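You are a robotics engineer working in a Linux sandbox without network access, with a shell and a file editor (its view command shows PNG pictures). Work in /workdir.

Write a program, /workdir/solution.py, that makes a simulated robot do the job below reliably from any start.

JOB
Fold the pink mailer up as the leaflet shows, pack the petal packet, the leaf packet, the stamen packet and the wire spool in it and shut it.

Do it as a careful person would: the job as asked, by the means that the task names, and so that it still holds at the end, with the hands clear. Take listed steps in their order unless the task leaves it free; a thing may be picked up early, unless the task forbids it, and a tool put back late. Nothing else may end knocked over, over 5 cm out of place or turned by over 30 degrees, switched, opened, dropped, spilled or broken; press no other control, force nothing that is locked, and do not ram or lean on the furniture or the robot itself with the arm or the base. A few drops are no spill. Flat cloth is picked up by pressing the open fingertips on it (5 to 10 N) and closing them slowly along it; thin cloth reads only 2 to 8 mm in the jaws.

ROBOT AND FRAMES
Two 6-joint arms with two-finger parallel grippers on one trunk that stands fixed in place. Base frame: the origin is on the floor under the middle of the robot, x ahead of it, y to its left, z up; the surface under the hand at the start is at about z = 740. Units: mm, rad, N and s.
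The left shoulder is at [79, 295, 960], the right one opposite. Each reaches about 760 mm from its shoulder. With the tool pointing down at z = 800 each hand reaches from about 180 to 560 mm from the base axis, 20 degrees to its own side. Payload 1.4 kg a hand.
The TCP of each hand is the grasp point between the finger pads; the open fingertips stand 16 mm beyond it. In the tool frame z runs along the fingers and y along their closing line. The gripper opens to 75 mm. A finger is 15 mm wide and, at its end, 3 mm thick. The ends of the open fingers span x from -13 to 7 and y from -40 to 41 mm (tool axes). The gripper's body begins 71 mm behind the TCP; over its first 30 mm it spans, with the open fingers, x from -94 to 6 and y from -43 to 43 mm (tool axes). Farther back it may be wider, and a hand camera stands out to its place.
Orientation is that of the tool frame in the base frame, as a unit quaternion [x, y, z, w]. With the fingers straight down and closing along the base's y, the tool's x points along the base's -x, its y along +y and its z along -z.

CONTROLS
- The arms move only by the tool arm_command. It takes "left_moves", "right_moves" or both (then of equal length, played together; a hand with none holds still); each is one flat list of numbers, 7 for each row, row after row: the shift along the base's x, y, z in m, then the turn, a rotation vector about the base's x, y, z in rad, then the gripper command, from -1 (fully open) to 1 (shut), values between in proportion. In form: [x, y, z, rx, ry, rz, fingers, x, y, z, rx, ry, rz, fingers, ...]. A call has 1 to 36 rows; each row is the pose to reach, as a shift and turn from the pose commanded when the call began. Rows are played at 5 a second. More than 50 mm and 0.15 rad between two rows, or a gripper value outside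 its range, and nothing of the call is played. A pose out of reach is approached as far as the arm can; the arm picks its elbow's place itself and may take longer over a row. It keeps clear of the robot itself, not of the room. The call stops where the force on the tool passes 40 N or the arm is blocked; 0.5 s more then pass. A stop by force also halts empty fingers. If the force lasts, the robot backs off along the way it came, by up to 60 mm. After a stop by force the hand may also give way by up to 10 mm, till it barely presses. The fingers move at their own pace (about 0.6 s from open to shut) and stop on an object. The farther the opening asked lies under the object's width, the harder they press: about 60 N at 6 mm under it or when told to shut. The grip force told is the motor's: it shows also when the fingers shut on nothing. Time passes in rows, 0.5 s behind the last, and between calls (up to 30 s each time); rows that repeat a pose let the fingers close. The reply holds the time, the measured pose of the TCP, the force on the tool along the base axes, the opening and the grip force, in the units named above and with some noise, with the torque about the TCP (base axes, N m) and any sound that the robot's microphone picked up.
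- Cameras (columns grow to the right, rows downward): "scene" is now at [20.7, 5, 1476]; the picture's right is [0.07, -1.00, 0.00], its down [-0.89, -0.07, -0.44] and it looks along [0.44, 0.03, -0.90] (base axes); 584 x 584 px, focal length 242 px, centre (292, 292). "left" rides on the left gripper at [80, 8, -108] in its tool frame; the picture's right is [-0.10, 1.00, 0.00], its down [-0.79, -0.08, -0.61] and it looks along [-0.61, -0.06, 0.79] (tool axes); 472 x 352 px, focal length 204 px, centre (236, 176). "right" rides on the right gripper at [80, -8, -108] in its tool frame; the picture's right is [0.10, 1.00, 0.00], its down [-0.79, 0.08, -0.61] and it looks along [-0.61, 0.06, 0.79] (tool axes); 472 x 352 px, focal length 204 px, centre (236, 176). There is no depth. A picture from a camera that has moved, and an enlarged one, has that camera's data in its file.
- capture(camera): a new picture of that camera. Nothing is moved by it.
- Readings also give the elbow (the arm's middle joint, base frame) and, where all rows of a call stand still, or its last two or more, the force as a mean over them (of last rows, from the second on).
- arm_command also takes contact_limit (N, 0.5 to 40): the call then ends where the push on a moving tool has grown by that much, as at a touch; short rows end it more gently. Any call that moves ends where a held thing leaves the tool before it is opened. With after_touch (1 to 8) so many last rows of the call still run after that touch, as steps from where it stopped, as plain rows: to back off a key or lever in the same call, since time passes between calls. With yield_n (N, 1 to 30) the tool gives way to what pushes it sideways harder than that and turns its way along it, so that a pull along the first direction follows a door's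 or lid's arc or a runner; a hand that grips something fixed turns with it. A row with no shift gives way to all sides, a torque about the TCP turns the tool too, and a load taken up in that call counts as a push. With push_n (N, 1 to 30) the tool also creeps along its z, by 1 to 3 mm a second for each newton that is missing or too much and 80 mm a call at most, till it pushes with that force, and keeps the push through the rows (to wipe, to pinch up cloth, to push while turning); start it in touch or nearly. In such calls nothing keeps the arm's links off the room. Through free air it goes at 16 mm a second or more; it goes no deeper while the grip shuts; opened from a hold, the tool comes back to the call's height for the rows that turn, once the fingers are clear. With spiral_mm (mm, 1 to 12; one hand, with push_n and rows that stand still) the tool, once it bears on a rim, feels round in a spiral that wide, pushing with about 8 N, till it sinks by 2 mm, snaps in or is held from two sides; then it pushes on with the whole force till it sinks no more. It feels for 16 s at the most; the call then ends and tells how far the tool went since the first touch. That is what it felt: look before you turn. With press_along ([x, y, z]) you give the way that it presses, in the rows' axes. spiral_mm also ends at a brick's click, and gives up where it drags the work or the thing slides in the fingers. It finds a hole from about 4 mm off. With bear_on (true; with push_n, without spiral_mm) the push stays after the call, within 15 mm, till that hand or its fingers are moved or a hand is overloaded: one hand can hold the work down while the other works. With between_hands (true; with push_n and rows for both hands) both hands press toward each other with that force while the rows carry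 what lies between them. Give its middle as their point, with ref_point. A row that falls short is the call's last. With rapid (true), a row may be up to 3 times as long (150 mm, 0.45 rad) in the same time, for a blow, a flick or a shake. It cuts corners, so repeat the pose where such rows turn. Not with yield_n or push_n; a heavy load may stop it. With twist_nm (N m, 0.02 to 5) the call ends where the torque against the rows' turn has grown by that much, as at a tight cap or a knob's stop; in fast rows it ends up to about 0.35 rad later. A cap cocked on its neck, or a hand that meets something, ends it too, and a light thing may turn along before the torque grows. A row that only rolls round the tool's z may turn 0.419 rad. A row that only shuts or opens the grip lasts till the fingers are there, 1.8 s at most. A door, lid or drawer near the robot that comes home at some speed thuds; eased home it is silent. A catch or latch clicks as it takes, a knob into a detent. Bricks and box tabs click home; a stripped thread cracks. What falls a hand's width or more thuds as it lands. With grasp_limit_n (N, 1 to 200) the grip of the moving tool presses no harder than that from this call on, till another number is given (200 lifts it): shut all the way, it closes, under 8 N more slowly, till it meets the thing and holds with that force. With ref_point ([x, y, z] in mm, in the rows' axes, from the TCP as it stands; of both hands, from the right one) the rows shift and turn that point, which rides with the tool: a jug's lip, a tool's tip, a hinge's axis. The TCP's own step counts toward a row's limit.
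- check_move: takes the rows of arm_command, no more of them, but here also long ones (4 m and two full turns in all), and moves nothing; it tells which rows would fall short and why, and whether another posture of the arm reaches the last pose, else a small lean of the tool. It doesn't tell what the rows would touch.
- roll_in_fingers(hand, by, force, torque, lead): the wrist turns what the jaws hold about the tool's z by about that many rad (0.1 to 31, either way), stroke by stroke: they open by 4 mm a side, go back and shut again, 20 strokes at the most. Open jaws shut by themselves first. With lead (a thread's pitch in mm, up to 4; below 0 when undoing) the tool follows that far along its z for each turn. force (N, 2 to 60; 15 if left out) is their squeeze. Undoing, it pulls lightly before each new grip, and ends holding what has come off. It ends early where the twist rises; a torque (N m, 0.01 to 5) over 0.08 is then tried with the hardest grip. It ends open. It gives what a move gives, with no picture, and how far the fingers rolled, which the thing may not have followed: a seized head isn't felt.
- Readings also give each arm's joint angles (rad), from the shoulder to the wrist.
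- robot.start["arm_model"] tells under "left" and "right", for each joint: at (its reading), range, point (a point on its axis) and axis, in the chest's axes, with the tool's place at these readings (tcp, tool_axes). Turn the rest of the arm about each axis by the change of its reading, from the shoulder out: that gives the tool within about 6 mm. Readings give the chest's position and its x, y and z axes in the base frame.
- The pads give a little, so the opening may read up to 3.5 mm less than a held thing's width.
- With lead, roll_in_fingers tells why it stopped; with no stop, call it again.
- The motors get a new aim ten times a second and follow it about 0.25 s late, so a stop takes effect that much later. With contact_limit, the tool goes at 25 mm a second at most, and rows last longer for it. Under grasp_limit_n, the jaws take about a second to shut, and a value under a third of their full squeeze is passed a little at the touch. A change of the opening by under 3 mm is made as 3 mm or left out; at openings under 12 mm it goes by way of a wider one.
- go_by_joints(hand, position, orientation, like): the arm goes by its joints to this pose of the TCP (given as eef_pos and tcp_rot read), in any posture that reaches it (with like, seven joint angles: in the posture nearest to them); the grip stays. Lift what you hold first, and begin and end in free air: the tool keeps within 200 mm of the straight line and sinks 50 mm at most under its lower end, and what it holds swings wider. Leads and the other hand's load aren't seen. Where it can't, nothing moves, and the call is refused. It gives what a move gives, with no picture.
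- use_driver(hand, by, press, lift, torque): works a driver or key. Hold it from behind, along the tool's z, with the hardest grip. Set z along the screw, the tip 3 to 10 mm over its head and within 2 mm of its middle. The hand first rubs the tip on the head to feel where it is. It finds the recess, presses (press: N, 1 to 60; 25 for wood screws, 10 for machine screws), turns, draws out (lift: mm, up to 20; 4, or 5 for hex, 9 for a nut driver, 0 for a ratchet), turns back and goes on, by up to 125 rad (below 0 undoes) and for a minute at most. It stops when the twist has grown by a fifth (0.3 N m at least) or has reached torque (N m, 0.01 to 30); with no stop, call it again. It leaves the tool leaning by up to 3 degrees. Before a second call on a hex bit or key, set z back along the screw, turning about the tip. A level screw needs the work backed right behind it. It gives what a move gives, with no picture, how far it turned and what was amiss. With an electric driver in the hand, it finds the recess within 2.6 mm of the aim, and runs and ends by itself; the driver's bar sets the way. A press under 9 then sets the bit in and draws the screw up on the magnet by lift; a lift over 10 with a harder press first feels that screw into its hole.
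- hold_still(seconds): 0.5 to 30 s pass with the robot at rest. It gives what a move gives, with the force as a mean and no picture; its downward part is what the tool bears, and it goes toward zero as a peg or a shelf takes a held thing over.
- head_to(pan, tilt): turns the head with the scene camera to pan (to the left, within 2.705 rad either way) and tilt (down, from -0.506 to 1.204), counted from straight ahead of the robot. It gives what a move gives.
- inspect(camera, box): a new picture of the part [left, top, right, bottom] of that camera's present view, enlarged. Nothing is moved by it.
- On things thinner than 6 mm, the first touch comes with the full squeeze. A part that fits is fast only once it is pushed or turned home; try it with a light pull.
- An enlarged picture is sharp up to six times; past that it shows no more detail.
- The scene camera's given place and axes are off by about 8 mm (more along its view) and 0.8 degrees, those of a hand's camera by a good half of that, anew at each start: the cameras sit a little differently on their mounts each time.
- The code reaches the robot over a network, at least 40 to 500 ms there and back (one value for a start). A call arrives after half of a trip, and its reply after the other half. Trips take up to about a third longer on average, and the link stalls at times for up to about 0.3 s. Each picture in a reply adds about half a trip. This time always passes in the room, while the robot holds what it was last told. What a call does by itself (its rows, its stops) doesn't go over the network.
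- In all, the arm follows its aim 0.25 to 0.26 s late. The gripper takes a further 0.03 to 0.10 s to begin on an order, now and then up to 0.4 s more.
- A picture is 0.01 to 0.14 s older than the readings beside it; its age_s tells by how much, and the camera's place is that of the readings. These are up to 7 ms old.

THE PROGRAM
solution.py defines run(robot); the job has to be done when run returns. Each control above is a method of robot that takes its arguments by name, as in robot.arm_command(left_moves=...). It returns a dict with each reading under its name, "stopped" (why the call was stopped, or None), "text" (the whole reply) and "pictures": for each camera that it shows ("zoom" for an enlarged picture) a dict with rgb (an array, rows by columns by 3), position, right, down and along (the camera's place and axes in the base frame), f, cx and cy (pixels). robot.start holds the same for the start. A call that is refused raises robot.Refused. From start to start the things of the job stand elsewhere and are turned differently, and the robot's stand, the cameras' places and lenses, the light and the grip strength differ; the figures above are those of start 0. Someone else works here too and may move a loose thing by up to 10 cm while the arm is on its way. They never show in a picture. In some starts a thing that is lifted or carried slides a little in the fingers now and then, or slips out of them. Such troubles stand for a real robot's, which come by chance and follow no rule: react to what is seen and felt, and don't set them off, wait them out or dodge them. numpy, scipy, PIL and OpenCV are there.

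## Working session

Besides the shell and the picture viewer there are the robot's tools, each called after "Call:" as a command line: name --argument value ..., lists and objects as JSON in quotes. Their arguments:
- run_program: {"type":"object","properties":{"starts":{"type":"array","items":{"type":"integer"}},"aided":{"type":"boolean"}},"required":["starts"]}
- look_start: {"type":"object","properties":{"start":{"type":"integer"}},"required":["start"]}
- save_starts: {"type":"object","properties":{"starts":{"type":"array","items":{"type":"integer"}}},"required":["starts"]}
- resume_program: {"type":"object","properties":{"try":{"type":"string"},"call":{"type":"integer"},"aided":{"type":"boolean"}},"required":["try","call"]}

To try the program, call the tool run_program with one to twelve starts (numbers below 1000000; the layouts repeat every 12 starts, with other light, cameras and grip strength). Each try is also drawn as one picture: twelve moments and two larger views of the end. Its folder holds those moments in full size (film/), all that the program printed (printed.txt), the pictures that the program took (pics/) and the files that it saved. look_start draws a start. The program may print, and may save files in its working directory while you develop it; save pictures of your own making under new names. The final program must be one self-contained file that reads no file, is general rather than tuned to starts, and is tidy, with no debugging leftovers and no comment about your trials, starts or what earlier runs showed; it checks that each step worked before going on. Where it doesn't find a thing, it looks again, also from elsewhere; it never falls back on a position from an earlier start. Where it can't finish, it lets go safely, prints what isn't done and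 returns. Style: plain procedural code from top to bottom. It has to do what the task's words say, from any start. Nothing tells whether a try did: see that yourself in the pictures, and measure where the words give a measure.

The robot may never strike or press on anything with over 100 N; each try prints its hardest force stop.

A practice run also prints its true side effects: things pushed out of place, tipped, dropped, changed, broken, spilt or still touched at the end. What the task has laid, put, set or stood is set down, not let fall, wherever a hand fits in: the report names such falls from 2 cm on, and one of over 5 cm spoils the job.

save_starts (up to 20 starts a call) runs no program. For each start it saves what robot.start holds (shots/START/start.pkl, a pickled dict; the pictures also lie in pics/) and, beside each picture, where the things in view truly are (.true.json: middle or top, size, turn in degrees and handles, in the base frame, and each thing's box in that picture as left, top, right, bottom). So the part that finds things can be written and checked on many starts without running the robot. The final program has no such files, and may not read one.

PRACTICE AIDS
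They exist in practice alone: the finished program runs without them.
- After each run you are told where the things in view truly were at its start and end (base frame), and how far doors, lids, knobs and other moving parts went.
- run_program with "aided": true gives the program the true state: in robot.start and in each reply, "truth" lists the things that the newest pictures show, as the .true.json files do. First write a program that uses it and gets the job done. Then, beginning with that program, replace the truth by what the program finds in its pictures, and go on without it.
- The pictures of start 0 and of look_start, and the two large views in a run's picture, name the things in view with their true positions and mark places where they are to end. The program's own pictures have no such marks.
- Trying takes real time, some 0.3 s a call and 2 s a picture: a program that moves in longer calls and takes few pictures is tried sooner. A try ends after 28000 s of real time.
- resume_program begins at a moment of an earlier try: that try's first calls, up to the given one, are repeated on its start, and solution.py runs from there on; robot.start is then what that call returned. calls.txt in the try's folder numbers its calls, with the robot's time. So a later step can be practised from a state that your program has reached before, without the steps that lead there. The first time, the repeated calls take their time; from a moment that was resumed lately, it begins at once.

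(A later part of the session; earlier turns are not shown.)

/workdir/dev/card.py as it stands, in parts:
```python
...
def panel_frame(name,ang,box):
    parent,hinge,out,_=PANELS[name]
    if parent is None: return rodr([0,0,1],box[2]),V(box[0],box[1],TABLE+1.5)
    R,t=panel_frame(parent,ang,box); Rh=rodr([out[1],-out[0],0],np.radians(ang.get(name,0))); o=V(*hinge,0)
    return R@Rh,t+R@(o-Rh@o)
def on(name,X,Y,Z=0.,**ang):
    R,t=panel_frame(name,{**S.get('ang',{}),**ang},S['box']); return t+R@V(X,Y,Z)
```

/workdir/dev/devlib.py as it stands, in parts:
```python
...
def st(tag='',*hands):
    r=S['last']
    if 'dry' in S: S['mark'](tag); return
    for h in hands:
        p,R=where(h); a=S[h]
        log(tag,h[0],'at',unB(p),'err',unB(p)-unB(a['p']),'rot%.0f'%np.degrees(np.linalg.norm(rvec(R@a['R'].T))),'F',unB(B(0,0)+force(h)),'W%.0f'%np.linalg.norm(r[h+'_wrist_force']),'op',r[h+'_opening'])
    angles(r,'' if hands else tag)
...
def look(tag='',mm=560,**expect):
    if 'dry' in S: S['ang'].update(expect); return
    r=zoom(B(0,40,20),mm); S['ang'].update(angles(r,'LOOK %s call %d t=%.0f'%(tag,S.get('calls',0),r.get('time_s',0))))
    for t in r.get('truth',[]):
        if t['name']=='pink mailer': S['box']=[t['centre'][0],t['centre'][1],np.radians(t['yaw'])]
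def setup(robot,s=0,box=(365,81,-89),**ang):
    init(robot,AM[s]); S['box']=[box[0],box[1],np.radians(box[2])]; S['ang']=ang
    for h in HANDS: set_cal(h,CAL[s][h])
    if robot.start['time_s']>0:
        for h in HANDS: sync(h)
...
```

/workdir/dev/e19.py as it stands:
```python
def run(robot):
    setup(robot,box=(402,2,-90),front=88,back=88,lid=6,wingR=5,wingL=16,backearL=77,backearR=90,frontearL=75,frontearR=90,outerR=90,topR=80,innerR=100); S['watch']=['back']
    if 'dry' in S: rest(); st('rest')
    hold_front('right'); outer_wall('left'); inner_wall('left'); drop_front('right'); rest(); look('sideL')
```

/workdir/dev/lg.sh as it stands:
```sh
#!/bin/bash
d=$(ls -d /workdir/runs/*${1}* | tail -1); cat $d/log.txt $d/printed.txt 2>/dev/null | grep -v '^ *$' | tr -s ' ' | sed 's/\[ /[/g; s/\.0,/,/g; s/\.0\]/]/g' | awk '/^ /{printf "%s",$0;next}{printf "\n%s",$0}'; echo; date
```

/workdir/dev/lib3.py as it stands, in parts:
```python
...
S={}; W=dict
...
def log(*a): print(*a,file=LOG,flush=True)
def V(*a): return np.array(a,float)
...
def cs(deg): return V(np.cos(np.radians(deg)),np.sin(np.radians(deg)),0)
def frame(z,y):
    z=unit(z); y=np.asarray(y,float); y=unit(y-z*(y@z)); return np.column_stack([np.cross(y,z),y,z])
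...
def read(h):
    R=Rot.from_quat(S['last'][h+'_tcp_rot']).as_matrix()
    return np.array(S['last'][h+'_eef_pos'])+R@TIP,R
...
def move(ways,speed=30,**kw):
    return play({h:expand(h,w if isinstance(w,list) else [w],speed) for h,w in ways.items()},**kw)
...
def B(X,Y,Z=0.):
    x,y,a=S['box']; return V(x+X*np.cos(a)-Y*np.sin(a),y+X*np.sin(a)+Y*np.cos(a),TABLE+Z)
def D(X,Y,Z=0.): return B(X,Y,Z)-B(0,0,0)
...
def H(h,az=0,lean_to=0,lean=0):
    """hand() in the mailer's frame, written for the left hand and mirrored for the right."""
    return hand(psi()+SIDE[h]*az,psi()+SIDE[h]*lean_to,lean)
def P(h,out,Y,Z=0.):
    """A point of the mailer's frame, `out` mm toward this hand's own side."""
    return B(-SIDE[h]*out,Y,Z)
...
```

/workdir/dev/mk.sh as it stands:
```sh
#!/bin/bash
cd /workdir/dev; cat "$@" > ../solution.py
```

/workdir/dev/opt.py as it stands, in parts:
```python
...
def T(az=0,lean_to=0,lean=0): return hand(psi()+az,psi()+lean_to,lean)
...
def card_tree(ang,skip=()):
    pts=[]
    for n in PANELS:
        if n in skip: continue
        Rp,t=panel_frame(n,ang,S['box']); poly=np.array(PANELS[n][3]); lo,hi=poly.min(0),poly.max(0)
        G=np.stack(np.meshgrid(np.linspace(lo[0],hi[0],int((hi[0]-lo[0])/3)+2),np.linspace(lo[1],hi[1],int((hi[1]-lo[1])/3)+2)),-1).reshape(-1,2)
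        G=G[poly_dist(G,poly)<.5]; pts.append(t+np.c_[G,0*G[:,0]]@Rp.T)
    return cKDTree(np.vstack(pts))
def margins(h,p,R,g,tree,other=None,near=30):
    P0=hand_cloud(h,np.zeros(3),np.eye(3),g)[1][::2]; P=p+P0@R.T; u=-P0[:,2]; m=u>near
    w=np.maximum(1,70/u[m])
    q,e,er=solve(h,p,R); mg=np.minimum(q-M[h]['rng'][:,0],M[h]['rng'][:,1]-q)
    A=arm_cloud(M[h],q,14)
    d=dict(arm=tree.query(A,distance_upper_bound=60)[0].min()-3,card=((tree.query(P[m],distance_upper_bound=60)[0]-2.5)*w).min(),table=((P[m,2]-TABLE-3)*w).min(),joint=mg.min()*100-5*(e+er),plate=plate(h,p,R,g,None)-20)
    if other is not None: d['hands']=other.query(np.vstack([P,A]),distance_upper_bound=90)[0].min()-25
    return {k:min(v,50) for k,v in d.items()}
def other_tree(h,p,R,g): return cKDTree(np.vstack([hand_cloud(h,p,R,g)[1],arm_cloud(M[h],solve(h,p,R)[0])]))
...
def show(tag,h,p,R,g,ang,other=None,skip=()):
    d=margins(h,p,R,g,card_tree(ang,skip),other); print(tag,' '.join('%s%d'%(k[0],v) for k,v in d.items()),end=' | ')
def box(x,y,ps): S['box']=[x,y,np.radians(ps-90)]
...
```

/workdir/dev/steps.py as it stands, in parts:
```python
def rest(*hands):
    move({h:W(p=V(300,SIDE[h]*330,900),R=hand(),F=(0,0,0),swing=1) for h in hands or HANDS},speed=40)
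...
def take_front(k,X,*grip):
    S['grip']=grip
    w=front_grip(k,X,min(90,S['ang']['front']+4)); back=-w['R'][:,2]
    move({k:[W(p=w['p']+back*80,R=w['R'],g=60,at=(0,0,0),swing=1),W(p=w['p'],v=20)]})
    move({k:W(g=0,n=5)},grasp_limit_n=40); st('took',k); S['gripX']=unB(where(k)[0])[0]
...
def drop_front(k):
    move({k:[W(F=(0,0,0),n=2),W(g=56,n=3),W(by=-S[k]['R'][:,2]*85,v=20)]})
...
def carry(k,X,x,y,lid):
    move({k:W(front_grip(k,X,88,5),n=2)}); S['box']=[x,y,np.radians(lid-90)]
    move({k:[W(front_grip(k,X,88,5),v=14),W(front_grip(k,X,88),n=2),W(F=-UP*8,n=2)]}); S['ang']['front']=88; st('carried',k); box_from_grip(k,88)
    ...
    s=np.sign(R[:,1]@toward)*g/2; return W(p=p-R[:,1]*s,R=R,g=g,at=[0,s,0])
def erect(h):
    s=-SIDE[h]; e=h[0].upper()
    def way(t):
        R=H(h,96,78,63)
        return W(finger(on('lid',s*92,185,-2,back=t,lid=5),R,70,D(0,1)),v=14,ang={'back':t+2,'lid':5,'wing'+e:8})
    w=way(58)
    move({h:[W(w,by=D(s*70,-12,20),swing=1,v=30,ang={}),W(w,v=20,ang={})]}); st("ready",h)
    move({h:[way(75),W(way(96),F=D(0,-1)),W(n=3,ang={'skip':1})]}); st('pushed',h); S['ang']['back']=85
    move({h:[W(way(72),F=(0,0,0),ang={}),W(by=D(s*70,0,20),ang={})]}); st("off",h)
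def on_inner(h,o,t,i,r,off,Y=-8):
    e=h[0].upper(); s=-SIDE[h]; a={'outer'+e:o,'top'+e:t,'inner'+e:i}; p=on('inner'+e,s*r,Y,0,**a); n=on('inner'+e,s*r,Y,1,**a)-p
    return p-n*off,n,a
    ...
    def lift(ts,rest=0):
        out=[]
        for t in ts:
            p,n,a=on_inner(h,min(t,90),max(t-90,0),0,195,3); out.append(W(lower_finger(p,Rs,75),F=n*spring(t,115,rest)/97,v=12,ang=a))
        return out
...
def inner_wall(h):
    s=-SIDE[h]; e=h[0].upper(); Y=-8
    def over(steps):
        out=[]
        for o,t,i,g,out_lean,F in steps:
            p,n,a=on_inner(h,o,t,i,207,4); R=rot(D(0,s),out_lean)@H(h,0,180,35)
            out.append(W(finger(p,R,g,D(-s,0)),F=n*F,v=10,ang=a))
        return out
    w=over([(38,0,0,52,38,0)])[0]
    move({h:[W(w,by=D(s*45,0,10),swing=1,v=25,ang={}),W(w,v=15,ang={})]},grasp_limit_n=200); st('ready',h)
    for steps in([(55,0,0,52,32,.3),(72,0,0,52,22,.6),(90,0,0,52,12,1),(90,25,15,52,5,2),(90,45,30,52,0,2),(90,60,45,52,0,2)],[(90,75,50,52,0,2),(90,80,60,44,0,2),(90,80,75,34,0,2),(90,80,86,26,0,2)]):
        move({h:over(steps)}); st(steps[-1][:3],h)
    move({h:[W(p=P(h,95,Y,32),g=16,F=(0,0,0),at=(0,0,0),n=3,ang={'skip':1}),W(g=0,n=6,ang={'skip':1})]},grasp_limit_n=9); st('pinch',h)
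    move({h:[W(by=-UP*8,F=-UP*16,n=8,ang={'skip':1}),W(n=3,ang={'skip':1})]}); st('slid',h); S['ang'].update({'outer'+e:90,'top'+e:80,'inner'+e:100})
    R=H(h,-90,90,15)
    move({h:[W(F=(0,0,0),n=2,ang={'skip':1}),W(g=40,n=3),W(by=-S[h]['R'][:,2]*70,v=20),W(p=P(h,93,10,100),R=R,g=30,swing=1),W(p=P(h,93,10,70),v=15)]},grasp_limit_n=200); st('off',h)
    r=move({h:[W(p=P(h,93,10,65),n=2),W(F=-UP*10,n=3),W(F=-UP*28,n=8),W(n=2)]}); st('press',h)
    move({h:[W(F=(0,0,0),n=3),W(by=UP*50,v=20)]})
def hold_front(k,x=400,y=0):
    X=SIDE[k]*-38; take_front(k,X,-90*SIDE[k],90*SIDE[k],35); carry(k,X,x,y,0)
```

```bash
cd /workdir/dev; python3 - <<'E'
s=open('steps.py').read()
s=s.replace("R=H(h,-90,90,15)\n","R=H(h,-90,90,10)\n").replace("W(p=P(h,93,10,100),R=R,g=30,swing=1),W(p=P(h,93,10,70),v=15)","W(p=P(h,93,-20,95),R=R,g=16,swing=1),W(p=P(h,93,-20,70),v=15)").replace("W(p=P(h,93,10,65),n=2)","W(p=P(h,93,-20,65),n=2)")
open('steps.py','w').write(s)
E
./mk.sh lib3.py cal_const.py card.py devlib.py steps.py e19.py; python3 dry.py | tail -4
```

```text
slid t=54 n=15 {'l plate': 21}
off t=62 n=16 {'hands': 19, 'l tuck/arm': 2}
press t=65 n=17 {'l tuck/arm': -3, 'hands': 22}
end t=75 n=20 {'l tuck/arm': -3, 'hands': 22, 'r front/fing': -25}
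```

Call:
resume_program --try "031_start0" --call 201 --aided true

```text
start 0: the program ran to its end; ended at 581 s after 24 calls; force stops 0; side effects: none; picture: runs/032_start0/film.png
truly, at the start (base frame, mm): pink mailer middle [365.0, 81.0, 741.0], turned -89.0 degrees; petal packet middle [385.0, 404.0, 749.0], turned -99.0 degrees; pink mailer inside top [369.0, 81.0, 743.0], turned -89.0 degrees; leaf packet middle [489.0, 312.0, 748.0], turned 140.0 degrees; stamen packet middle [276.0, -341.0, 748.0], turned 123.0 degrees; wire spool middle [445.0, -329.0, 748.0], turned -89.0 degrees; pink mailer left outer wall middle [362.0, 211.0, 741.0], turned to -0.0 degrees (shut 90.0, open 0.0); pink mailer left wall top middle [361.0, 246.0, 741.0], turned to 0.0 degrees (shut 90.0, open 0.0); pink mailer left front ear middle [276.0, 199.0, 741.0], turned to -0.0 degrees (shut 90.0, open 0.0); pink mailer left inner wall middle [361.0, 280.0, 741.0], turned to 0.0 degrees (shut 90.0, open 0.0); pink mailer left back ear middle [449.0, 203.0, 741.0], turned to 0.0 degrees (shut 90.0, open 0.0); pink mailer right front ear middle [282.0, -41.0, 741.0], turned to -0.0 degrees (shut 90.0, open 0.0); pink mailer front wall middle [278.0, 79.0, 741.0], turned to 0.0 degrees (shut 90.0, open 0.0); pink mailer right wall top middle [369.0, -84.0, 741.0], turned to 0.0 degrees (shut 90.0, open 0.0); pink mailer right outer wall middle [368.0, -49.0, 741.0], turned to -0.0 degrees (shut 90.0, open 0.0); pink mailer right inner wall middle [370.0, -118.0, 741.0], turned to 0.0 degrees (shut 90.0, open 0.0)
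truly, at the end (base frame, mm): pink mailer middle [402.0, -6.0, 741.0], turned -92.0 degrees; petal packet middle [385.0, 404.0, 749.0], turned -99.0 degrees; pink mailer inside top [406.0, -6.0, 743.0], turned -92.0 degrees; leaf packet middle [490.0, 266.0, 748.0], turned 136.0 degrees; stamen packet middle [276.0, -341.0, 748.0], turned 123.0 degrees; wire spool middle [447.0, -281.0, 748.0], turned -90.0 degrees; pink mailer left wall top middle [407.0, 113.0, 802.0], turned to 68.4 degrees (shut 90.0, open 0.0); pink mailer right lid wing middle [457.0, -118.0, 860.0], turned to 4.7 degrees (shut 90.0, open 0.0); pink mailer right wall top middle [399.0, -101.0, 805.0], turned to 79.8 degrees (shut 90.0, open 0.0); pink mailer right outer wall middle [399.0, -104.0, 773.0], turned to 89.6 degrees (shut 90.0, open 0.0); pink mailer left outer wall middle [406.0, 104.0, 771.0], turned to 68.0 degrees (shut 90.0, open 0.0); pink mailer right inner wall middle [399.0, -97.0, 775.0], turned to 99.4 degrees (shut 90.0, open 0.0); pink mailer left lid wing middle [444.0, 84.0, 861.0], turned to 79.5 degrees (shut 90.0, open 0.0); pink mailer left front ear middle [374.0, 91.0, 772.0], turned to 88.3 degrees (shut 90.0, open 0.0); pink mailer left inner wall middle [405.0, 80.0, 807.0], turned to 38.4 degrees (shut 90.0, open 0.0); pink mailer right back ear middle [431.0, -102.0, 773.0], turned to 89.5 degrees (shut 90.0, open 0.0)
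truly, parts that move: pink mailer left outer wall turns from 90 (shut) to 0 (open) degrees: -0 at the start, -0 to 90.4 on the way, 68 at the end; pink mailer left wall top turns from 90 (shut) to 0 (open) degrees: 0 at the start, -6.1 to 98.9 on the way, 68.4 at the end; pink mailer left front ear turns from 90 (shut) to 0 (open) degrees: -0 at the start, -0 to 90.1 on the way, 88.3 at the end; pink mailer left inner wall turns from 90 (shut) to 0 (open) degrees: 0 at the start, -7.5 to 66.6 on the way, 38.4 at the end; pink mailer left back ear turns from 90 (shut) to 0 (open) degrees: 0 at the start, 0 to 90 on the way, 87.1 at the end; pink mailer right front ear turns from 90 (shut) to 0 (open) degrees: -0 at the start, -0 to 89.5 on the way, 89.5 at the end; pink mailer front wall turns from 90 (shut) to 0 (open) degrees: 0 at the start, 0 to 89.7 on the way, 89.3 at the end; pink mailer right wall top turns from 90 (shut) to 0 (open) degrees: 0 at the start, 0 to 80.3 on the way, 79.8 at the end
```

```bash
cd /workdir; dev/lg.sh
```

```text
took r at [35.7 -52.7 27.3] err [-2.3 3.8 1.8] rot1 F [0.1 -0.2 0.1] W2 op 2.2 front=89 frontearR=90 innerR=99 outerR=90 topR=80 backearR=90 back=88 lid=4 frontearL=75 wingR=5 backearL=77 [([407, 2, 742], -90, 0)]
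carried r at [39.2 -58.5 25.8] err [1.2 -1.2 0.3] rot1 F [-0.4 0.3 -9.3] W14 op 2.2 back=88 [([397, -2, 742], -90, 1)] box from grip [399.1 -4.1 -90.5]
ready l at [-230.2 -7.1 47.9] err [0.7 0.9 5.1] rot0 F [-0.1 0.2 -0.7] W6 op 74.3
ready r at [39.9 -57.8 33.1] err [1.6 -1.6 -0.4] rot1 F [-0.5 0.3 -0.2] W4 op 2.2 back=88 [([397, -4, 754], -90, 7)]
under l at [-181.4 -7.9 48. ] err [-0.5 0.1 3.2] rot0 F [0.6 -0.1 -0.6] W4 op 74.3
under r at [36.4 -58.6 24.2] err [2. -2.5 -1.2] rot1 F [-0.7 0.6 -13.8] W16 op 2.2 innerL=3 topL=4 outerL=8 [([398, -3, 742], -90, 0)]
110 l at [-84.8 -2.9 120.7] err [-9.3 5.1 -11.3] rot4 F [5. -0.3 1.5] W6 op 74.6 innerL=-8 topL=-6 wingL=66 outerL=90 frontearL=90 backearL=90 [([402, -7, 741], -93, 0)]
off l at [-193.8 -5. 119.7] err [1.4 3. 1.2] rot0 F [-1.1 -0.8 0.5] W5 op 74.5 innerL=0 topL=0 wingL=38 back=88 outerL=47 [([402, -7, 742], -92, 0)]
ready l at [-206.6 -11.1 47.2] err [0.3 -3.1 -2. ] rot1 F [0.4 0.9 -0.5] W2 op 51.5 back=88 
(90, 60, 45) l at [-85.9 -2.9 62.5] err [-6.2 5.1 1. ] rot2 F [0.2 -1.4 -1.4] W4 op 51.5 topL=91 innerL=11 outerL=90 wingL=84 
(90, 80, 86) l at [-88.9 -0.3 36.5] err [2.4 7.7 7.8] rot2 F [-1.8 0.3 -3.4] W10 op 25.8 topL=99 innerL=55 wingL=82 [([402, -6, 741], -92, 0)]
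pinch l at [-90.3 -0. 36.9] err [4.7 8. 4.9] rot2 F [-0.5 -1.6 1.2] W6 op 18.8 topL=95 innerL=66 wingL=75 
slid l at [-92.5 -7. 28.3] err [2.5 1. 4.3] rot1 F [0.2 1. -19. ] W26 op 18.8
off l at [-93.1 -20.3 71.3] err [-0.1 -0.3 1.3] rot0 F [0. 0.2 -0.8] W2 op 16.2 innerL=42 topL=64 outerL=72 wingL=80 backearL=88 [([402, -6, 742], -92, 0)]
press l at [-95.6 -24.9 57.1] err [-2.6 -4.9 -7.9] rot1 F [0.1 -0. -28.1] W32 op 16.4 innerL=29 topL=82 frontearL=88 outerL=70 [([402, -6, 741], -92, 0)] LOOK sideL call 20 t=0 topL=68 outerL=68 innerL=38 
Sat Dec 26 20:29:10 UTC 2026
```

```bash
cd /workdir/dev
python3 - <<'E'
s=open('steps.py').read()
i=s.index('def erect(h):'); j=s.index('def on_inner')
s=s[:i]+'''def riding(name,X,Y,R,ref,Z=0.,**ang):
    """Way point of a hand that rides with a panel, at its point (X, Y); R is the hand's turn at the angles ref."""
    a={**S['ang'],**ang}; Rp=panel_frame(name,a,S['box'])[0]@panel_frame(name,ref,S['box'])[0].T
    return W(p=on(name,X,Y,Z,**ang),R=Rp@R,at=(0,0,0),v=14,ang=a)
def open_wing(h):
    s=-SIDE[h]; name='wing'+h[0].upper(); R=H(h,90,90,60); a=S['ang']
    def way(back,lid,wing,Z=0): return riding(name,s*108,183,R,{'back':90},Z,back=back,lid=lid,**{name:wing})
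    w=way(a['back'],a['lid'],a[name])
    move({h:[W(w,by=-w['R'][:,2]*70,g=70,swing=1,v=30),W(w,v=20)]}); st('ready',h)
    move({h:[W(g=0,n=8,ang={'skip':1})]},grasp_limit_n=12); st('grip',h)
    move({h:[way(90,-5,0),W(way(93,-18,-27),F=D(0,-1)),W(n=10,ang={'skip':1})]}); st('bent',h); a.update({'back':86,'lid':-6,name:-10})
    move({h:[W(way(88,-8,-12),F=(0,0,0)),W(g=50,n=3),W(by=-R[:,2]*75,v=20)]}); st('off',h)
'''+s[j:]
s=s.replace("move({h:[W(F=(0,0,0),n=2,ang={'skip':1}),W(g=40,n=3),W(by=-S[h]['R'][:,2]*70,v=20),W(p=P(h,93,-20,95)","move({h:[W(F=(0,0,0),n=2,ang={'skip':1}),W(g=40,n=3),W(by=-S[h]['R'][:,2]*70,v=20)]}); st('off',h); drop_front(OTHER[h]); rest(OTHER[h])\n    move({h:[W(p=P(h,93,-20,95)")
open('steps.py','w').write(s)
E
sed -i "s/hold_front('right'); outer_wall/hold_front('right'); open_wing('left'); outer_wall/; s/drop_front('right'); rest/rest/; s/S\['watch'\]=\['back'\]/S['watch']=['back','lid']/" e19.py
./mk.sh lib3.py cal_const.py card.py devlib.py steps.py e19.py; python3 dry.py
```

```text
rest t=3 n=1 {}
took t=10 n=3 {'r front/fing': -25}
carried t=13 n=5 {'r front/fing': -25}
    box from grip [399.8   0.  -90. ]
UNREACHABLE left [443.5 121.8 875.8] 0 4 [ 0.2  5.4 21.5  0.6  6.  20. ]
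UNREACHABLE left [446.4 113.  870.8] 0 5 [ 0.4  5.7 21.2  0.6  6.1 20. ]
UNREACHABLE left [447.7 108.9 868.4] 0 6 [ 0.5  5.9 21.1  0.6  6.1 20. ]
UNREACHABLE left [448.3 107.2 867.4] 0 6 [ 0.6  5.9 21.   0.6  6.1 20. ]
ready t=19 n=6 {}
UNREACHABLE left [448.3 107.2 867.4] 0 6 [ 0.6  5.9 21.   0.6  6.1 20. ]
UNREACHABLE left [448.3 107.2 867.4] 0 6 [ 0.6  5.9 21.   0.6  6.1 20. ]
UNREACHABLE left [448.3 107.2 867.4] 0 6 [ 0.6  5.9 21.   0.6  6.1 20. ]
UNREACHABLE left [448.3 107.2 867.4] 0 6 [ 0.6  5.9 21.   0.6  6.1 20. ]
UNREACHABLE left [448.3 107.2 867.4] 0 6 [ 0.6  5.9 21.   0.6  6.1 20. ]
UNREACHABLE left [448.3 107.2 867.4] 0 6 [ 0.6  5.9 21.   0.6  6.1 20. ]
UNREACHABLE left [448.3 107.2 867.4] 0 6 [ 0.6  5.9 21.   0.6  6.1 20. ]
UNREACHABLE left [448.3 107.2 867.4] 0 6 [ 0.6  5.9 21.   0.6  6.1 20. ]
grip t=22 n=7 {}
UNREACHABLE left [472.  106.6 865.1] 23 10 [ 0.5 11.8 10.2 14.8  5.7 12.1]
UNREACHABLE left [475.4 106.2 864.2] 36 19 [ 0.5 11.9 10.  14.8  5.8 12. ]Traceback (most recent call last):
  File "/workdir/dev/dry.py", line 48, in <module>
    run(rb); mark('end')
    ~~~^^^^
  File "<string>", line 404, in run
  File "<string>", line 362, in open_wing
  File "<string>", line 136, in move
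  File "/workdir/dev/dry.py", line 40, in expand
    rs=_e(h,[w],speed)
  File "<string>", line 95, in expand
AssertionError
```

```bash
cd /workdir/dev; cat >> opt.py <<'E'
def ride_search(h,name,X,Y,angs,other=None,phis=range(-20,121,10),g=3,tilts=(0,)):
    """hand axis in the panel's plane, coming from direction phi (0 = own side, 90 = panel's +Y)"""
    s=-SIDE[h]; out=[]; trees=[card_tree(a,(name,)) for a in angs]
    for flip in(1,-1):
      for phi in phis:
        Rl=frame(-V(s*np.cos(np.radians(phi)),np.sin(np.radians(phi)),0),V(0,0,flip)); L=[]
        for a,t in zip(angs,trees):
            Rp,o=panel_frame(name,a,S['box']); L.append(margins(h,o+Rp@V(s*X,Y,0),Rp@Rl,g,t,other))
        d={k:min(m[k] for m in L) for k in L[0]}; out.append((round(min(d.values())),flip,phi,' '.join('%s%d'%(k[0],v) for k,v in d.items())))
    return sorted(out,reverse=True)[:4]
E
cat > t5.py <<'E'
exec(open('opt.py').read())
base=dict(front=88,frontearL=80,frontearR=90,backearL=80,backearR=80,lid=5,wingR=10,wingL=10)
for x in(400,380):
  box(x,0,0)
  oth=other_tree('right',B(38,-56,25),T(90,-90,35),2)
  for end in(dict(back=93,lid=-15,wingL=-25),dict(back=93,lid=-5,wingL=-25)):
    angs=[dict(base,**a) for a in(dict(back=65,lid=5,wingL=5),dict(back=88,lid=5,wingL=18),end)]
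    print(x,ride_search('left','wingL',110,183,angs,oth))
E
python3 t5.py
```

```text
400 [(-35, 1, 60, 'a50 c37 t50 j-34 p50 h50'), (-39, -1, 60, 'a50 c-1 t50 j-39 p50 h50'), (-41, 1, 50, 'a50 c50 t50 j-41 p50 h50'), (-43, 1, 70, 'a50 c24 t50 j-43 p50 h50')]
400 [(-4, -1, 50, 'a50 c15 t50 j-3 p50 h50'), (-11, -1, 40, 'a50 c33 t50 j-10 p50 h50'), (-26, -1, 60, 'a50 c-1 t50 j-25 p50 h50'), (-27, -1, 30, 'a50 c49 t50 j-27 p50 h50')]
380 [(-22, -1, 60, 'a50 c-1 t50 j-21 p50 h50'), (-30, -1, 50, 'a50 c15 t50 j-29 p50 h50'), (-32, 1, 50, 'a50 c50 t50 j-32 p50 h50'), (-37, 1, 60, 'a50 c37 t50 j-37 p50 h50')]
380 [(11, -1, 50, 'a50 c15 t50 j11 p50 h50'), (2, -1, 40, 'a50 c33 t50 j1 p50 h50'), (-13, -1, 60, 'a50 c-1 t50 j-13 p50 h50'), (-22, -1, 30, 'a50 c49 t50 j-21 p50 h50')]
```

```bash
cd /workdir/dev; cat > t5.py <<'E'
exec(open('opt.py').read())
base=dict(front=88,frontearL=80,frontearR=90,backearL=80,backearR=80,lid=5,wingR=10,wingL=10)
for x,y,ps in((400,0,15),(390,0,20),(380,20,15),(360,0,0),(360,30,0)):
  box(x,y,ps)
  oth=other_tree('right',B(38,-56,25),T(90,-90,35),2); show('hold','right',B(38,-56,25),T(90,-90,35),2,base,skip=('front',))
  for end in(dict(back=93,lid=-15,wingL=-25),):
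    angs=[dict(base,**a) for a in(dict(back=65,lid=5,wingL=5),dict(back=88,lid=5,wingL=18),end)]
    print(x,y,ps,ride_search('left','wingL',110,183,angs,oth)[:3])
E
python3 t5.py
```

```text
hold a50 c18 t50 j50 p50 | 400 0 15 [(15, -1, 50, 'a50 c15 t50 j17 p50 h50'), (15, -1, 40, 'a50 c33 t50 j15 p50 h50'), (8, -1, 30, 'a50 c49 t50 j7 p50 h50')]
hold a50 c18 t50 j50 p50 | 390 0 20 [(34, -1, 30, 'a50 c49 t50 j34 p50 h50'), (33, -1, 40, 'a50 c33 t50 j37 p50 h50'), (18, -1, 20, 'a50 c50 t50 j17 p50 h50')]
hold a50 c18 t50 j50 p50 | 380 20 15 [(16, -1, 40, 'a50 c33 t50 j15 p50 h50'), (15, -1, 50, 'a50 c15 t50 j20 p50 h50'), (6, -1, 30, 'a50 c49 t50 j5 p50 h50')]
hold a50 c18 t50 j50 p50 | 360 0 0 [(-9, -1, 60, 'a50 c-1 t50 j-8 p50 h50'), (-17, -1, 50, 'a50 c15 t50 j-17 p50 h50'), (-25, -1, 70, 'a50 c-1 t50 j-24 p50 h35')]
hold a50 c18 t50 j50 p50 | 360 30 0 [(-11, -1, 60, 'a50 c-1 t50 j-10 p50 h50'), (-14, -1, 70, 'a50 c-1 t50 j-14 p50 h33'), (-16, 1, 60, 'a50 c37 t50 j-15 p50 h50')]
```

```bash
cd /workdir/dev; python3 - <<'E'
s=open('steps.py').read()
i=s.index('def riding('); j=s.index('def on_inner')
s=s[:i]+'''def riding(h,name,X,Y,phi,flip=1,**ang):
    """Way point of a hand that has a panel between its jaws, coming from its own side and phi degrees toward the panel's far end."""
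    s=-SIDE[h]; a={**S['ang'],**ang}; R,t=panel_frame(name,a,S['box'])
    return W(p=t+R@V(s*X,Y,0),R=R@frame(-cs(phi)*V(s,1,0),V(0,0,s*flip)),at=(0,0,0),v=14,ang=a)
def open_wing(h):
    name='wing'+h[0].upper(); a=S['ang']; k=OTHER[h]
    def way(back,lid,wing): return riding(h,name,110,183,35,back=back,lid=lid,**{name:wing})
    carry(k,SIDE[h]*38,390,0,SIDE[h]*20)
    w=way(a['back'],a['lid'],a[name])
    move({h:[W(w,by=-w['R'][:,2]*70,g=70,swing=1,v=30),W(w,v=20)]}); st('ready',h)
    move({h:[W(g=0,n=8,ang={'skip':1})]},grasp_limit_n=12); st('grip',h)
    move({h:[way(90,-5,0),W(way(93,-16,-27),F=D(0,-1)),W(n=10,ang={'skip':1})]}); st('bent',h); a.update({'back':86,'lid':-6,name:-10})
    move({h:[W(way(88,-8,-12),F=(0,0,0)),W(g=50,n=3),W(by=-w['R'][:,2]*75,v=20)]}); st('off',h)
    carry(k,SIDE[h]*38,400,0,0)
'''+s[j:]
s=s.replace("def hold_front(k,x=400,y=0):\n    X=SIDE[k]*-38; take_front(k,X,-90*SIDE[k],90*SIDE[k],35); carry(k,X,x,y,0)\n","def hold_front(k):\n    take_front(k,SIDE[k]*-38,-90*SIDE[k],90*SIDE[k],35)\n")
open('steps.py','w').write(s)
E
./mk.sh lib3.py cal_const.py card.py devlib.py steps.py e19.py; python3 dry.py
```

```text
rest t=3 n=1 {}
took t=10 n=3 {'r front/fing': -25}
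carried t=14 n=5 {'r front/fing': -25}
    box from grip [389.8   0.  -70. ]
ready t=19 n=6 {}
grip t=21 n=7 {}
bent t=26 n=8 {'l wingL/fing': -13}
off t=30 n=9 {'l wingL/fing': -13}
carried t=34 n=11 {'r front/fing': -25}
    box from grip [399.8   0.  -90. ]
ready t=39 n=12 {'r front/fing': -25}
under t=43 n=14 {'r front/fing': -25}
110 t=50 n=15 {'l innerL/fing': -13}
off t=56 n=16 {}
ready t=61 n=17 {}
(90, 60, 45) t=68 n=18 {'l innerL/fing': -8, 'hands': 36}
(90, 80, 86) t=70 n=19 {'hands': 36, 'l frontearL/fing': -13}
pinch t=72 n=20 {}
slid t=75 n=21 {'l plate': 21}
off t=79 n=22 {}
off t=91 n=25 {'r front/fing': -25}
press t=95 n=26 {}
end t=101 n=28 {}
```

Call:
resume_program --try "031_start0" --call 201 --aided true

```text
start 0: the program ran to its end; ended at 610 s after 32 calls; force stops 0; side effects: none; picture: runs/033_start0/film.png
truly, at the start (base frame, mm): pink mailer middle [365.0, 81.0, 741.0], turned -89.0 degrees; petal packet middle [385.0, 404.0, 749.0], turned -99.0 degrees; pink mailer inside top [369.0, 81.0, 743.0], turned -89.0 degrees; leaf packet middle [489.0, 312.0, 748.0], turned 140.0 degrees; stamen packet middle [276.0, -341.0, 748.0], turned 123.0 degrees; wire spool middle [445.0, -329.0, 748.0], turned -89.0 degrees; pink mailer left outer wall middle [362.0, 211.0, 741.0], turned to -0.0 degrees (shut 90.0, open 0.0); pink mailer left wall top middle [361.0, 246.0, 741.0], turned to 0.0 degrees (shut 90.0, open 0.0); pink mailer left front ear middle [276.0, 199.0, 741.0], turned to -0.0 degrees (shut 90.0, open 0.0); pink mailer left inner wall middle [361.0, 280.0, 741.0], turned to 0.0 degrees (shut 90.0, open 0.0); pink mailer left back ear middle [449.0, 203.0, 741.0], turned to 0.0 degrees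 (shut 90.0, open 0.0); pink mailer right front ear middle [282.0, -41.0, 741.0], turned to -0.0 degrees (shut 90.0, open 0.0); pink mailer front wall middle [278.0, 79.0, 741.0], turned to 0.0 degrees (shut 90.0, open 0.0); pink mailer right wall top middle [369.0, -84.0, 741.0], turned to 0.0 degrees (shut 90.0, open 0.0); pink mailer right outer wall middle [368.0, -49.0, 741.0], turned to -0.0 degrees (shut 90.0, open 0.0); pink mailer right inner wall middle [370.0, -118.0, 741.0], turned to 0.0 degrees (shut 90.0, open 0.0)
truly, at the end (base frame, mm): pink mailer middle [408.0, -3.0, 741.0], turned -96.0 degrees; petal packet middle [385.0, 404.0, 749.0], turned -99.0 degrees; pink mailer inside top [412.0, -3.0, 743.0], turned -96.0 degrees; leaf packet middle [491.0, 266.0, 748.0], turned 141.0 degrees; stamen packet middle [276.0, -341.0, 748.0], turned 123.0 degrees; wire spool middle [447.0, -281.0, 748.0], turned -90.0 degrees; pink mailer left wall top middle [422.0, 138.0, 790.0], turned to 56.8 degrees (shut 90.0, open 0.0); pink mailer right lid wing middle [456.0, -118.0, 860.0], turned to 4.7 degrees (shut 90.0, open 0.0); pink mailer left inner wall middle [419.0, 115.0, 814.0], turned to 35.7 degrees (shut 90.0, open 0.0); pink mailer right wall top middle [399.0, -98.0, 805.0], turned to 79.8 degrees (shut 90.0, open 0.0); pink mailer right outer wall middle [398.0, -101.0, 773.0], turned to 89.6 degrees (shut 90.0, open 0.0); pink mailer left outer wall middle [419.0, 117.0, 764.0], turned to 45.0 degrees (shut 90.0, open 0.0); pink mailer left front ear middle [385.0, 93.0, 772.0], turned to 93.0 degrees (shut 90.0, open 0.0); pink mailer right inner wall middle [399.0, -94.0, 775.0], turned to 99.4 degrees (shut 90.0, open 0.0); pink mailer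 left lid wing middle [481.0, 101.0, 860.0], turned to -4.5 degrees (shut 90.0, open 0.0); pink mailer right back ear middle [431.0, -101.0, 772.0], turned to 89.5 degrees (shut 90.0, open 0.0)
truly, parts that move: pink mailer left outer wall turns from 90 (shut) to 0 (open) degrees: -0 at the start, -0 to 90 on the way, 45 at the end; pink mailer left wall top turns from 90 (shut) to 0 (open) degrees: 0 at the start, 0 to 98.5 on the way, 56.8 at the end; pink mailer left front ear turns from 90 (shut) to 0 (open) degrees: -0 at the start, -0 to 93 on the way, 93 at the end; pink mailer left inner wall turns from 90 (shut) to 0 (open) degrees: 0 at the start, 0 to 63.6 on the way, 35.7 at the end; pink mailer left back ear turns from 90 (shut) to 0 (open) degrees: 0 at the start, 0 to 90.3 on the way, 84.1 at the end; pink mailer right front ear turns from 90 (shut) to 0 (open) degrees: -0 at the start, -0 to 89.5 on the way, 89.5 at the end; pink mailer front wall turns from 90 (shut) to 0 (open) degrees: 0 at the start, 0 to 89.5 on the way, 89.5 at the end; pink mailer right wall top turns from 90 (shut) to 0 (open) degrees: 0 at the start, 0 to 80.3 on the way, 79.8 at the end
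```

```bash
cd /workdir; dev/lg.sh
```

```text
took r at [35.9 -52.9 26.9] err [-2.1 3.6 1.4] rot1 F [0.2 -0.3 0.3] W3 op 2.2 front=90 frontearR=90 innerR=99 outerR=90 topR=80 backearR=90 back=88 lid=4 frontearL=75 wingR=5 [([406, 1, 742], -90, 0)]
carried r at [39.2 -55.4 25.8] err [1.2 2. 0.3] rot1 F [-0.3 0. -9. ] W13 op 2.2 back=88 lid=4 [([391, -2, 743], -70, 1)] box from grip [393.4 -2.8 -70.5]
ready l at [-111.4 45.7 122.9] err [-2.3 -2.2 -4.4] rot1 F [1. 0.6 -0.6] W3 op 69.4 wingL=16 backearL=77 lid=4 back=88 
grip l at [-107.2 46.9 125.3] err [1.9 -1. -2.1] rot1 F [-1.9 -0.6 1.7] W3 op 2.7 lid=4 back=88 [([392, -2, 743], -71, 1)]
bent l at [-106.1 78.6 121.7] err [1.4 0.8 -2.2] rot1 F [-0.9 -1. 1.2] W4 op 2.7 wingL=-26 front=88 lid=-8 back=86 [([392, -2, 742], -71, 0)]
off l at [-169.9 51.3 164.8] err [-1.4 -3.3 -3.1] rot1 F [-0.3 0.3 0.7] W2 op 50.3 wingL=-4 back=88 lid=-1 [([390, -1, 742], -69, 1)]
carried r at [37.9 -60.8 25.2] err [-0.1 -3.4 -0.3] rot1 F [0.1 0.4 -9.1] W16 op 2.2 back=88 lid=-1 [([394, 0, 742], -89, 0)] box from grip [396.4 -1.8 -89.7]
ready l at [-231.6 -6.2 48.6] err [-0.6 1.8 5.9] rot0 F [0.7 1. -1.5] W5 op 74.9
ready r at [41.5 -55.1 32.9] err [1.6 -1.1 -0.5] rot0 F [-0.8 0.3 -0.8] W3 op 2.2 back=88 [([397, -5, 753], -90, 7)]
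under l at [-180.5 -7.9 48.2] err [0.5 0.1 3.5] rot0 F [-0.1 -0.5 -0.3] W5 op 75.0
under r at [37. -55.9 23.6] err [1. -1.9 -1.9] rot1 F [-0.7 0.6 -14.4] W15 op 2.2 innerL=3 topL=4 outerL=8 [([399, -2, 742], -90, 0)]
110 l at [-74.9 -9.9 131. ] err [0.6 -1.9 -1. ] rot1 F [0.6 -0.2 -0.5] W4 op 75.0 innerL=5 topL=14 outerL=90 [([400, -2, 741], -90, 0)]
off l at [-195.6 -6.6 119.3] err [-0.4 1.4 0.8] rot1 F [-0. -0.9 0.3] W4 op 75.0 innerL=1 topL=8 back=88 [([400, -2, 742], -90, 0)]
ready l at [-207.7 -11.1 46.1] err [-0.8 -3.1 -3.2] rot1 F [1. 1.3 -1. ] W3 op 51.9 outerL=47 frontearL=90 
(90, 60, 45) l at [-83.2 -6.2 59.6] err [-3.5 1.8 -2. ] rot1 F [-0.8 -2.2 0.8] W4 op 51.9 topL=94 innerL=12 outerL=87 backearL=89 
(90, 80, 86) l at [-93.1 -5.9 30.3] err [-1.8 2.1 1.6] rot1 F [-1.7 0. -1.6] W4 op 26.0 innerL=61 outerL=90 topL=98 [([400, -2, 741], -90, 0)]
pinch l at [-91.9 -5.7 30.3] err [3.1 2.3 -1.7] rot1 F [-0.7 -1.3 2.6] W6 op 21.6 innerL=64 [([400, -1, 742], -90, 0)]
slid l at [-93.2 -10.1 22.7] err [1.8 -2.1 -1.3] rot1 F [-0.3 -0.2 -16.5] W23 op 22.4 [([400, -1, 741], -90, 0)]
off l at [-93.1 -45.5 83.5] err [1.9 2.6 2.1] rot1 F [0.2 0.7 -2.4] W3 op 40.5 front=90 innerL=37 topL=62 outerL=57 [([400, -1, 742], -90, 1)]
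off l at [-92.1 -20.3 71.1] err [0.9 -0.3 1.1] rot0 F [-0.3 -0. 0.2] W2 op 16.4 innerL=44 topL=74 outerL=40 backearL=83 lid=-1 back=88 [([408, -3, 741], -96, 0)]
press l at [-92.7 -25.2 58.8] err [0.3 -5.2 -6.2] rot1 F [-0. 0.2 -28.4] W32 op 16.2 innerL=57 topL=65 outerL=42 backearL=90 lid=-1 back=88 [([408, -3, 742], -96, 0)] LOOK sideL call 28 t=0 topL=57 innerL=36 outerL=45 frontearL=93 [([408, -3, 741], -96, 0)]
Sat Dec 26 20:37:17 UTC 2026
```

```bash
cd /workdir/dev; tail -14 ../runs/033_start0/calls.txt; python3 - <<'E'
s=open('steps.py').read()
i=s.index("    move({h:[W(p=P(h,95,Y,32),g=16"); j=s.index("    move({h:[W(by=-UP*8,F=-UP*16")
s=s[:i]+"""    seat_wall(h)
def seat_wall(h):
    s=-SIDE[h]; e=h[0].upper(); Y=-8; no={'skip':1}
    move({h:[W(p=P(h,95,Y,30),R=H(h,0,180,35),g=18,F=(0,0,0),at=(0,0,0),n=2,ang=no),W(by=UP*4,g=0,n=3,ang=no),W(n=8,ang=no)]},grasp_limit_n=40); st('pinch',h)
"""+s[j:].replace("W(n=3,ang={'skip':1})]}); st('slid',h)","W(n=3,ang={'skip':1})]},grasp_limit_n=9); st('slid',h); log(S['last'][h+'_finger_force'])")
open('steps.py','w').write(s)
E
cat > e20.py <<'E'
def run(robot):
    setup(robot,box=(400,-2,-90),front=88,back=88,lid=0,wingR=5,wingL=-4,backearL=90,backearR=90,frontearL=90,frontearR=90,outerR=90,topR=80,innerR=100); S['watch']=['topL','innerL']
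    S['right']['g']=0
    seat_wall('left'); rest(); look('sideL')
E
./mk.sh lib3.py cal_const.py card.py devlib.py steps.py e20.py
```

```text
220 569.7 s arm_command
221 574.9 s arm_command
222 576.7 s arm_command
223 579.8 s arm_command
224 582.9 s arm_command
225 586.5 s arm_command
226 590.2 s arm_command
227 594.3 s arm_command
228 598.8 s arm_command
229 602.6 s arm_command
230 605.1 s arm_command
231 609.2 s arm_command
232 609.5 s capture
233 610.1 s inspect
```

Call:
resume_program --try "033_start0" --call 222 --aided true

```text
start 0: the program ran to its end; ended at 613 s after 13 calls; force stops 0; side effects: none; picture: runs/034_start0/film.png
truly, at the start (base frame, mm): pink mailer middle [365.0, 81.0, 741.0], turned -89.0 degrees; petal packet middle [385.0, 404.0, 749.0], turned -99.0 degrees; pink mailer inside top [369.0, 81.0, 743.0], turned -89.0 degrees; leaf packet middle [489.0, 312.0, 748.0], turned 140.0 degrees; stamen packet middle [276.0, -341.0, 748.0], turned 123.0 degrees; wire spool middle [445.0, -329.0, 748.0], turned -89.0 degrees; pink mailer left outer wall middle [362.0, 211.0, 741.0], turned to -0.0 degrees (shut 90.0, open 0.0); pink mailer left wall top middle [361.0, 246.0, 741.0], turned to 0.0 degrees (shut 90.0, open 0.0); pink mailer left front ear middle [276.0, 199.0, 741.0], turned to -0.0 degrees (shut 90.0, open 0.0); pink mailer left inner wall middle [361.0, 280.0, 741.0], turned to 0.0 degrees (shut 90.0, open 0.0); pink mailer left back ear middle [449.0, 203.0, 741.0], turned to 0.0 degrees (shut 90.0, open 0.0); pink mailer right front ear middle [282.0, -41.0, 741.0], turned to -0.0 degrees (shut 90.0, open 0.0); pink mailer front wall middle [278.0, 79.0, 741.0], turned to 0.0 degrees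 (shut 90.0, open 0.0); pink mailer right wall top middle [369.0, -84.0, 741.0], turned to 0.0 degrees (shut 90.0, open 0.0); pink mailer right outer wall middle [368.0, -49.0, 741.0], turned to -0.0 degrees (shut 90.0, open 0.0); pink mailer right inner wall middle [370.0, -118.0, 741.0], turned to 0.0 degrees (shut 90.0, open 0.0)
truly, at the end (base frame, mm): pink mailer middle [402.0, -2.0, 741.0], turned -91.0 degrees; petal packet middle [385.0, 404.0, 749.0], turned -99.0 degrees; pink mailer inside top [406.0, -2.0, 743.0], turned -91.0 degrees; leaf packet middle [491.0, 266.0, 748.0], turned 141.0 degrees; stamen packet middle [276.0, -341.0, 748.0], turned 123.0 degrees; wire spool middle [447.0, -281.0, 748.0], turned -90.0 degrees; pink mailer right lid wing middle [458.0, -113.0, 860.0], turned to 4.7 degrees (shut 90.0, open 0.0); pink mailer right wall top middle [401.0, -97.0, 805.0], turned to 79.7 degrees (shut 90.0, open 0.0); pink mailer left wall top middle [403.0, 93.0, 805.0], turned to 81.4 degrees (shut 90.0, open 0.0); pink mailer left lid wing middle [464.0, 107.0, 860.0], turned to -4.5 degrees (shut 90.0, open 0.0); pink mailer left front ear middle [371.0, 93.0, 772.0], turned to 89.5 degrees (shut 90.0, open 0.0); pink mailer right outer wall middle [401.0, -101.0, 773.0], turned to 89.6 degrees (shut 90.0, open 0.0); pink mailer left outer wall middle [403.0, 96.0, 773.0], turned to 89.6 degrees (shut 90.0, open 0.0); pink mailer right inner wall middle [401.0, -93.0, 775.0], turned to 99.6 degrees (shut 90.0, open 0.0); pink mailer left inner wall middle [403.0, 89.0, 775.0], turned to 97.9 degrees (shut 90.0, open 0.0); pink mailer right back ear middle [433.0, -98.0, 772.0], turned to 89.5 degrees (shut 90.0, open 0.0)
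truly, parts that move: pink mailer left outer wall turns from 90 (shut) to 0 (open) degrees: -0 at the start, -0 to 90.4 on the way, 89.6 at the end; pink mailer left wall top turns from 90 (shut) to 0 (open) degrees: 0 at the start, 0 to 98.5 on the way, 81.4 at the end; pink mailer left front ear turns from 90 (shut) to 0 (open) degrees: -0 at the start, -0 to 90 on the way, 89.5 at the end; pink mailer left inner wall turns from 90 (shut) to 0 (open) degrees: 0 at the start, 0 to 106.2 on the way, 97.9 at the end; pink mailer left back ear turns from 90 (shut) to 0 (open) degrees: 0 at the start, 0 to 90 on the way, 89.5 at the end; pink mailer right front ear turns from 90 (shut) to 0 (open) degrees: -0 at the start, -0 to -0 on the way, -0 at the end; pink mailer front wall turns from 90 (shut) to 0 (open) degrees: 0 at the start, 0 to 89.5 on the way, 89.3 at the end; pink mailer right wall top turns from 90 (shut) to 0 (open) degrees: 0 at the start, 0 to 80.3 on the way, 79.7 at the end
```

```bash
cd /workdir; dev/lg.sh
```

```text
pinch l at [-96.6 -8.6 31.5] err [-1.6 -0.6 -2.5] rot1 F [-0.2 -1.3 3.2] W4 op 8.7 frontearL=90 innerL=106 outerL=90 topL=74 front=88 backearL=90 innerR=99 outerR=90 topR=80 backearR=90 [([402, -2, 742], -91, 0)]
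slid l at [-98.3 -14.2 25. ] err [-3.3 -6.2 -1. ] rot2 F [0.5 1.2 -17.9] W26 op 8.7 innerL=106 topL=74 
39.6
off l at [-93.8 -47.4 83.9] err [1.2 0.7 0.6] rot0 F [-0.2 -0.2 -0.2] W3 op 39.8 topL=77 innerL=102 
off l at [-94. -22.3 69.5] err [-1. -2.3 -0.5] rot0 F [-0.1 -0.1 1. ] W3 op 15.7 topL=77 innerL=102 wingL=-4 back=88 [([402, -2, 741], -91, 0)]
NOTE 605.5 ['heard: click, click']
press l at [-95.9 -26.1 58.1] err [-2.9 -6.1 -6.9] rot1 F [0.1 0.1 -28.4] W33 op 15.5 topL=81 innerL=98 [([402, -2, 742], -91, 0)] LOOK sideL call 9 t=0 wingR=5 topL=81 innerL=98 [([402, -2, 741], -91, 0)]
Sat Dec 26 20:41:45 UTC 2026
```

```bash
cd /workdir/dev
tail -1 ../runs/034_start0/calls.txt
python3 - <<'E'
s=open('steps.py').read()
s=s.replace("""    move({h:[W(by=-UP*8,F=-UP*16,n=8,ang={'skip':1}),W(n=3,ang={'skip':1})]},grasp_limit_n=9)""","""    move({h:[W(g=15,n=2,ang=no),W(g=0,n=7,ang=no),W(by=-UP*8,F=-UP*16,n=8,ang=no),W(n=3,ang=no)]},grasp_limit_n=9)""")
open('steps.py','w').write(s)
E
cat > t5.py <<'E'
exec(open('opt.py').read())
base=dict(front=89,back=88,lid=0,wingR=5,wingL=-4,**{k+e:v for e in'LR' for k,v in dict(frontear=90,backear=90,outer=90,top=80,inner=100).items()})
for x,y,ps in((400,0,0),(380,0,0),(390,0,20)):
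  box(x,y,ps)
  oth=other_tree('right',B(38,-56,25),T(90,-90,35),2)
  for Y in(255,265):
    angs=[dict(base,tuck=t) for t in(0,40,80,120)]
    print(x,y,ps,Y,ride_search('left','tuck',58,Y,angs,oth,phis=range(-20,60,10))[:3])
E
python3 t5.py
```

```text
235 612.9 s inspect
400 0 0 255 [(-15, 1, 10, 'a50 c-1 t50 j-15 p50 h48'), (-39, 1, 0, 'a50 c-2 t50 j-39 p50 h49'), (-43, 1, 20, 'a50 c0 t50 j-42 p50 h48')]
400 0 0 265 [(-18, 1, 10, 'a50 c-2 t50 j-17 p50 h44'), (-39, 1, 0, 'a50 c-2 t50 j-39 p50 h45'), (-46, 1, 20, 'a50 c2 t50 j-46 p50 h43')]
380 0 0 255 [(-19, 1, 10, 'a50 c-1 t50 j-18 p50 h48'), (-41, 1, 0, 'a50 c-2 t50 j-41 p50 h49'), (-48, 1, 20, 'a50 c0 t50 j-47 p50 h48')]
380 0 0 265 [(-21, 1, 10, 'a50 c-2 t50 j-21 p50 h44'), (-41, 1, 0, 'a50 c-2 t50 j-40 p50 h45'), (-51, 1, 20, 'a50 c2 t50 j-51 p50 h43')]
390 0 20 255 [(-85, -1, 0, 'a50 c0 t50 j-84 p50 h50'), (-87, 1, 20, 'a50 c0 t50 j-87 p50 h48'), (-90, -1, -20, 'a50 c-2 t50 j-90 p50 h50')]
390 0 20 265 [(-86, -1, -20, 'a50 c-1 t50 j-86 p50 h47'), (-87, 1, 20, 'a50 c2 t50 j-87 p50 h43'), (-91, -1, 0, 'a50 c-1 t50 j-90 p50 h45')]
```

```bash
cd /workdir/dev; cat > t5.py <<'E'
exec(open('opt.py').read())
from multiprocessing import Pool
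base=dict(front=89,back=88,lid=0,wingR=0,wingL=-4,**{k+e:v for e in'LR' for k,v in dict(frontear=90,backear=90,outer=90,top=80,inner=100).items()})
def f(a):
  x,y,ps,lid=a
  box(x,y,ps)
  oth=other_tree('right',B(45,-56,25),T(90,-90,35),2)
  angs=[dict(base,tuck=t,lid=lid*t/120) for t in(0,40,80,120)]
  return ride_search('left','tuck',62,262,angs,oth,phis=(0,10,20,30,45,60,75,90))[0],a
A=[(x,y,ps,lid) for x,y in((400,0),(400,-60),(470,0)) for ps in(-45,-30,-15,0,30) for lid in(0,-25)]
with Pool(8) as p: r=p.map(f,A)
for e in sorted(r,reverse=True)[:12]: print(e)
E
nproc; time python3 t5.py
```

```text
2
((9, 1, 30, 'a50 c8 t50 j17 p50 h50'), (400, -60, -15, -25))
((9, 1, 30, 'a50 c8 t50 j15 p50 h50'), (470, 0, 0, -25))
((9, 1, 30, 'a50 c8 t50 j11 p50 h50'), (400, 0, -15, -25))
((4, 1, 20, 'a50 c4 t50 j3 p50 h50'), (400, 0, 0, -25))
((-2, -1, 0, 'a50 c-1 t50 j5 p50 h50'), (400, -60, 0, -25))
((-3, -1, 0, 'a50 c-1 t50 j-2 p50 h50'), (470, 0, 0, 0))
((-8, 1, 10, 'a50 c0 t50 j-8 p50 h50'), (400, -60, -15, 0))
((-15, -1, 60, 'a50 c31 t50 j-14 p8 h7'), (400, -60, 30, -25))
((-16, -1, 60, 'a50 c31 t50 j-16 p50 h7'), (470, 0, 30, -25))
((-17, 1, 10, 'a50 c0 t50 j-17 p50 h50'), (400, 0, 0, 0))
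((-19, -1, 75, 'a50 c32 t50 j-16 p21 h-19'), (400, 0, 30, -25))
((-22, 1, 10, 'a50 c0 t50 j-22 p50 h50'), (400, 0, -15, 0))
real	0m15.507s
user	0m30.429s
sys	0m0.161s
```

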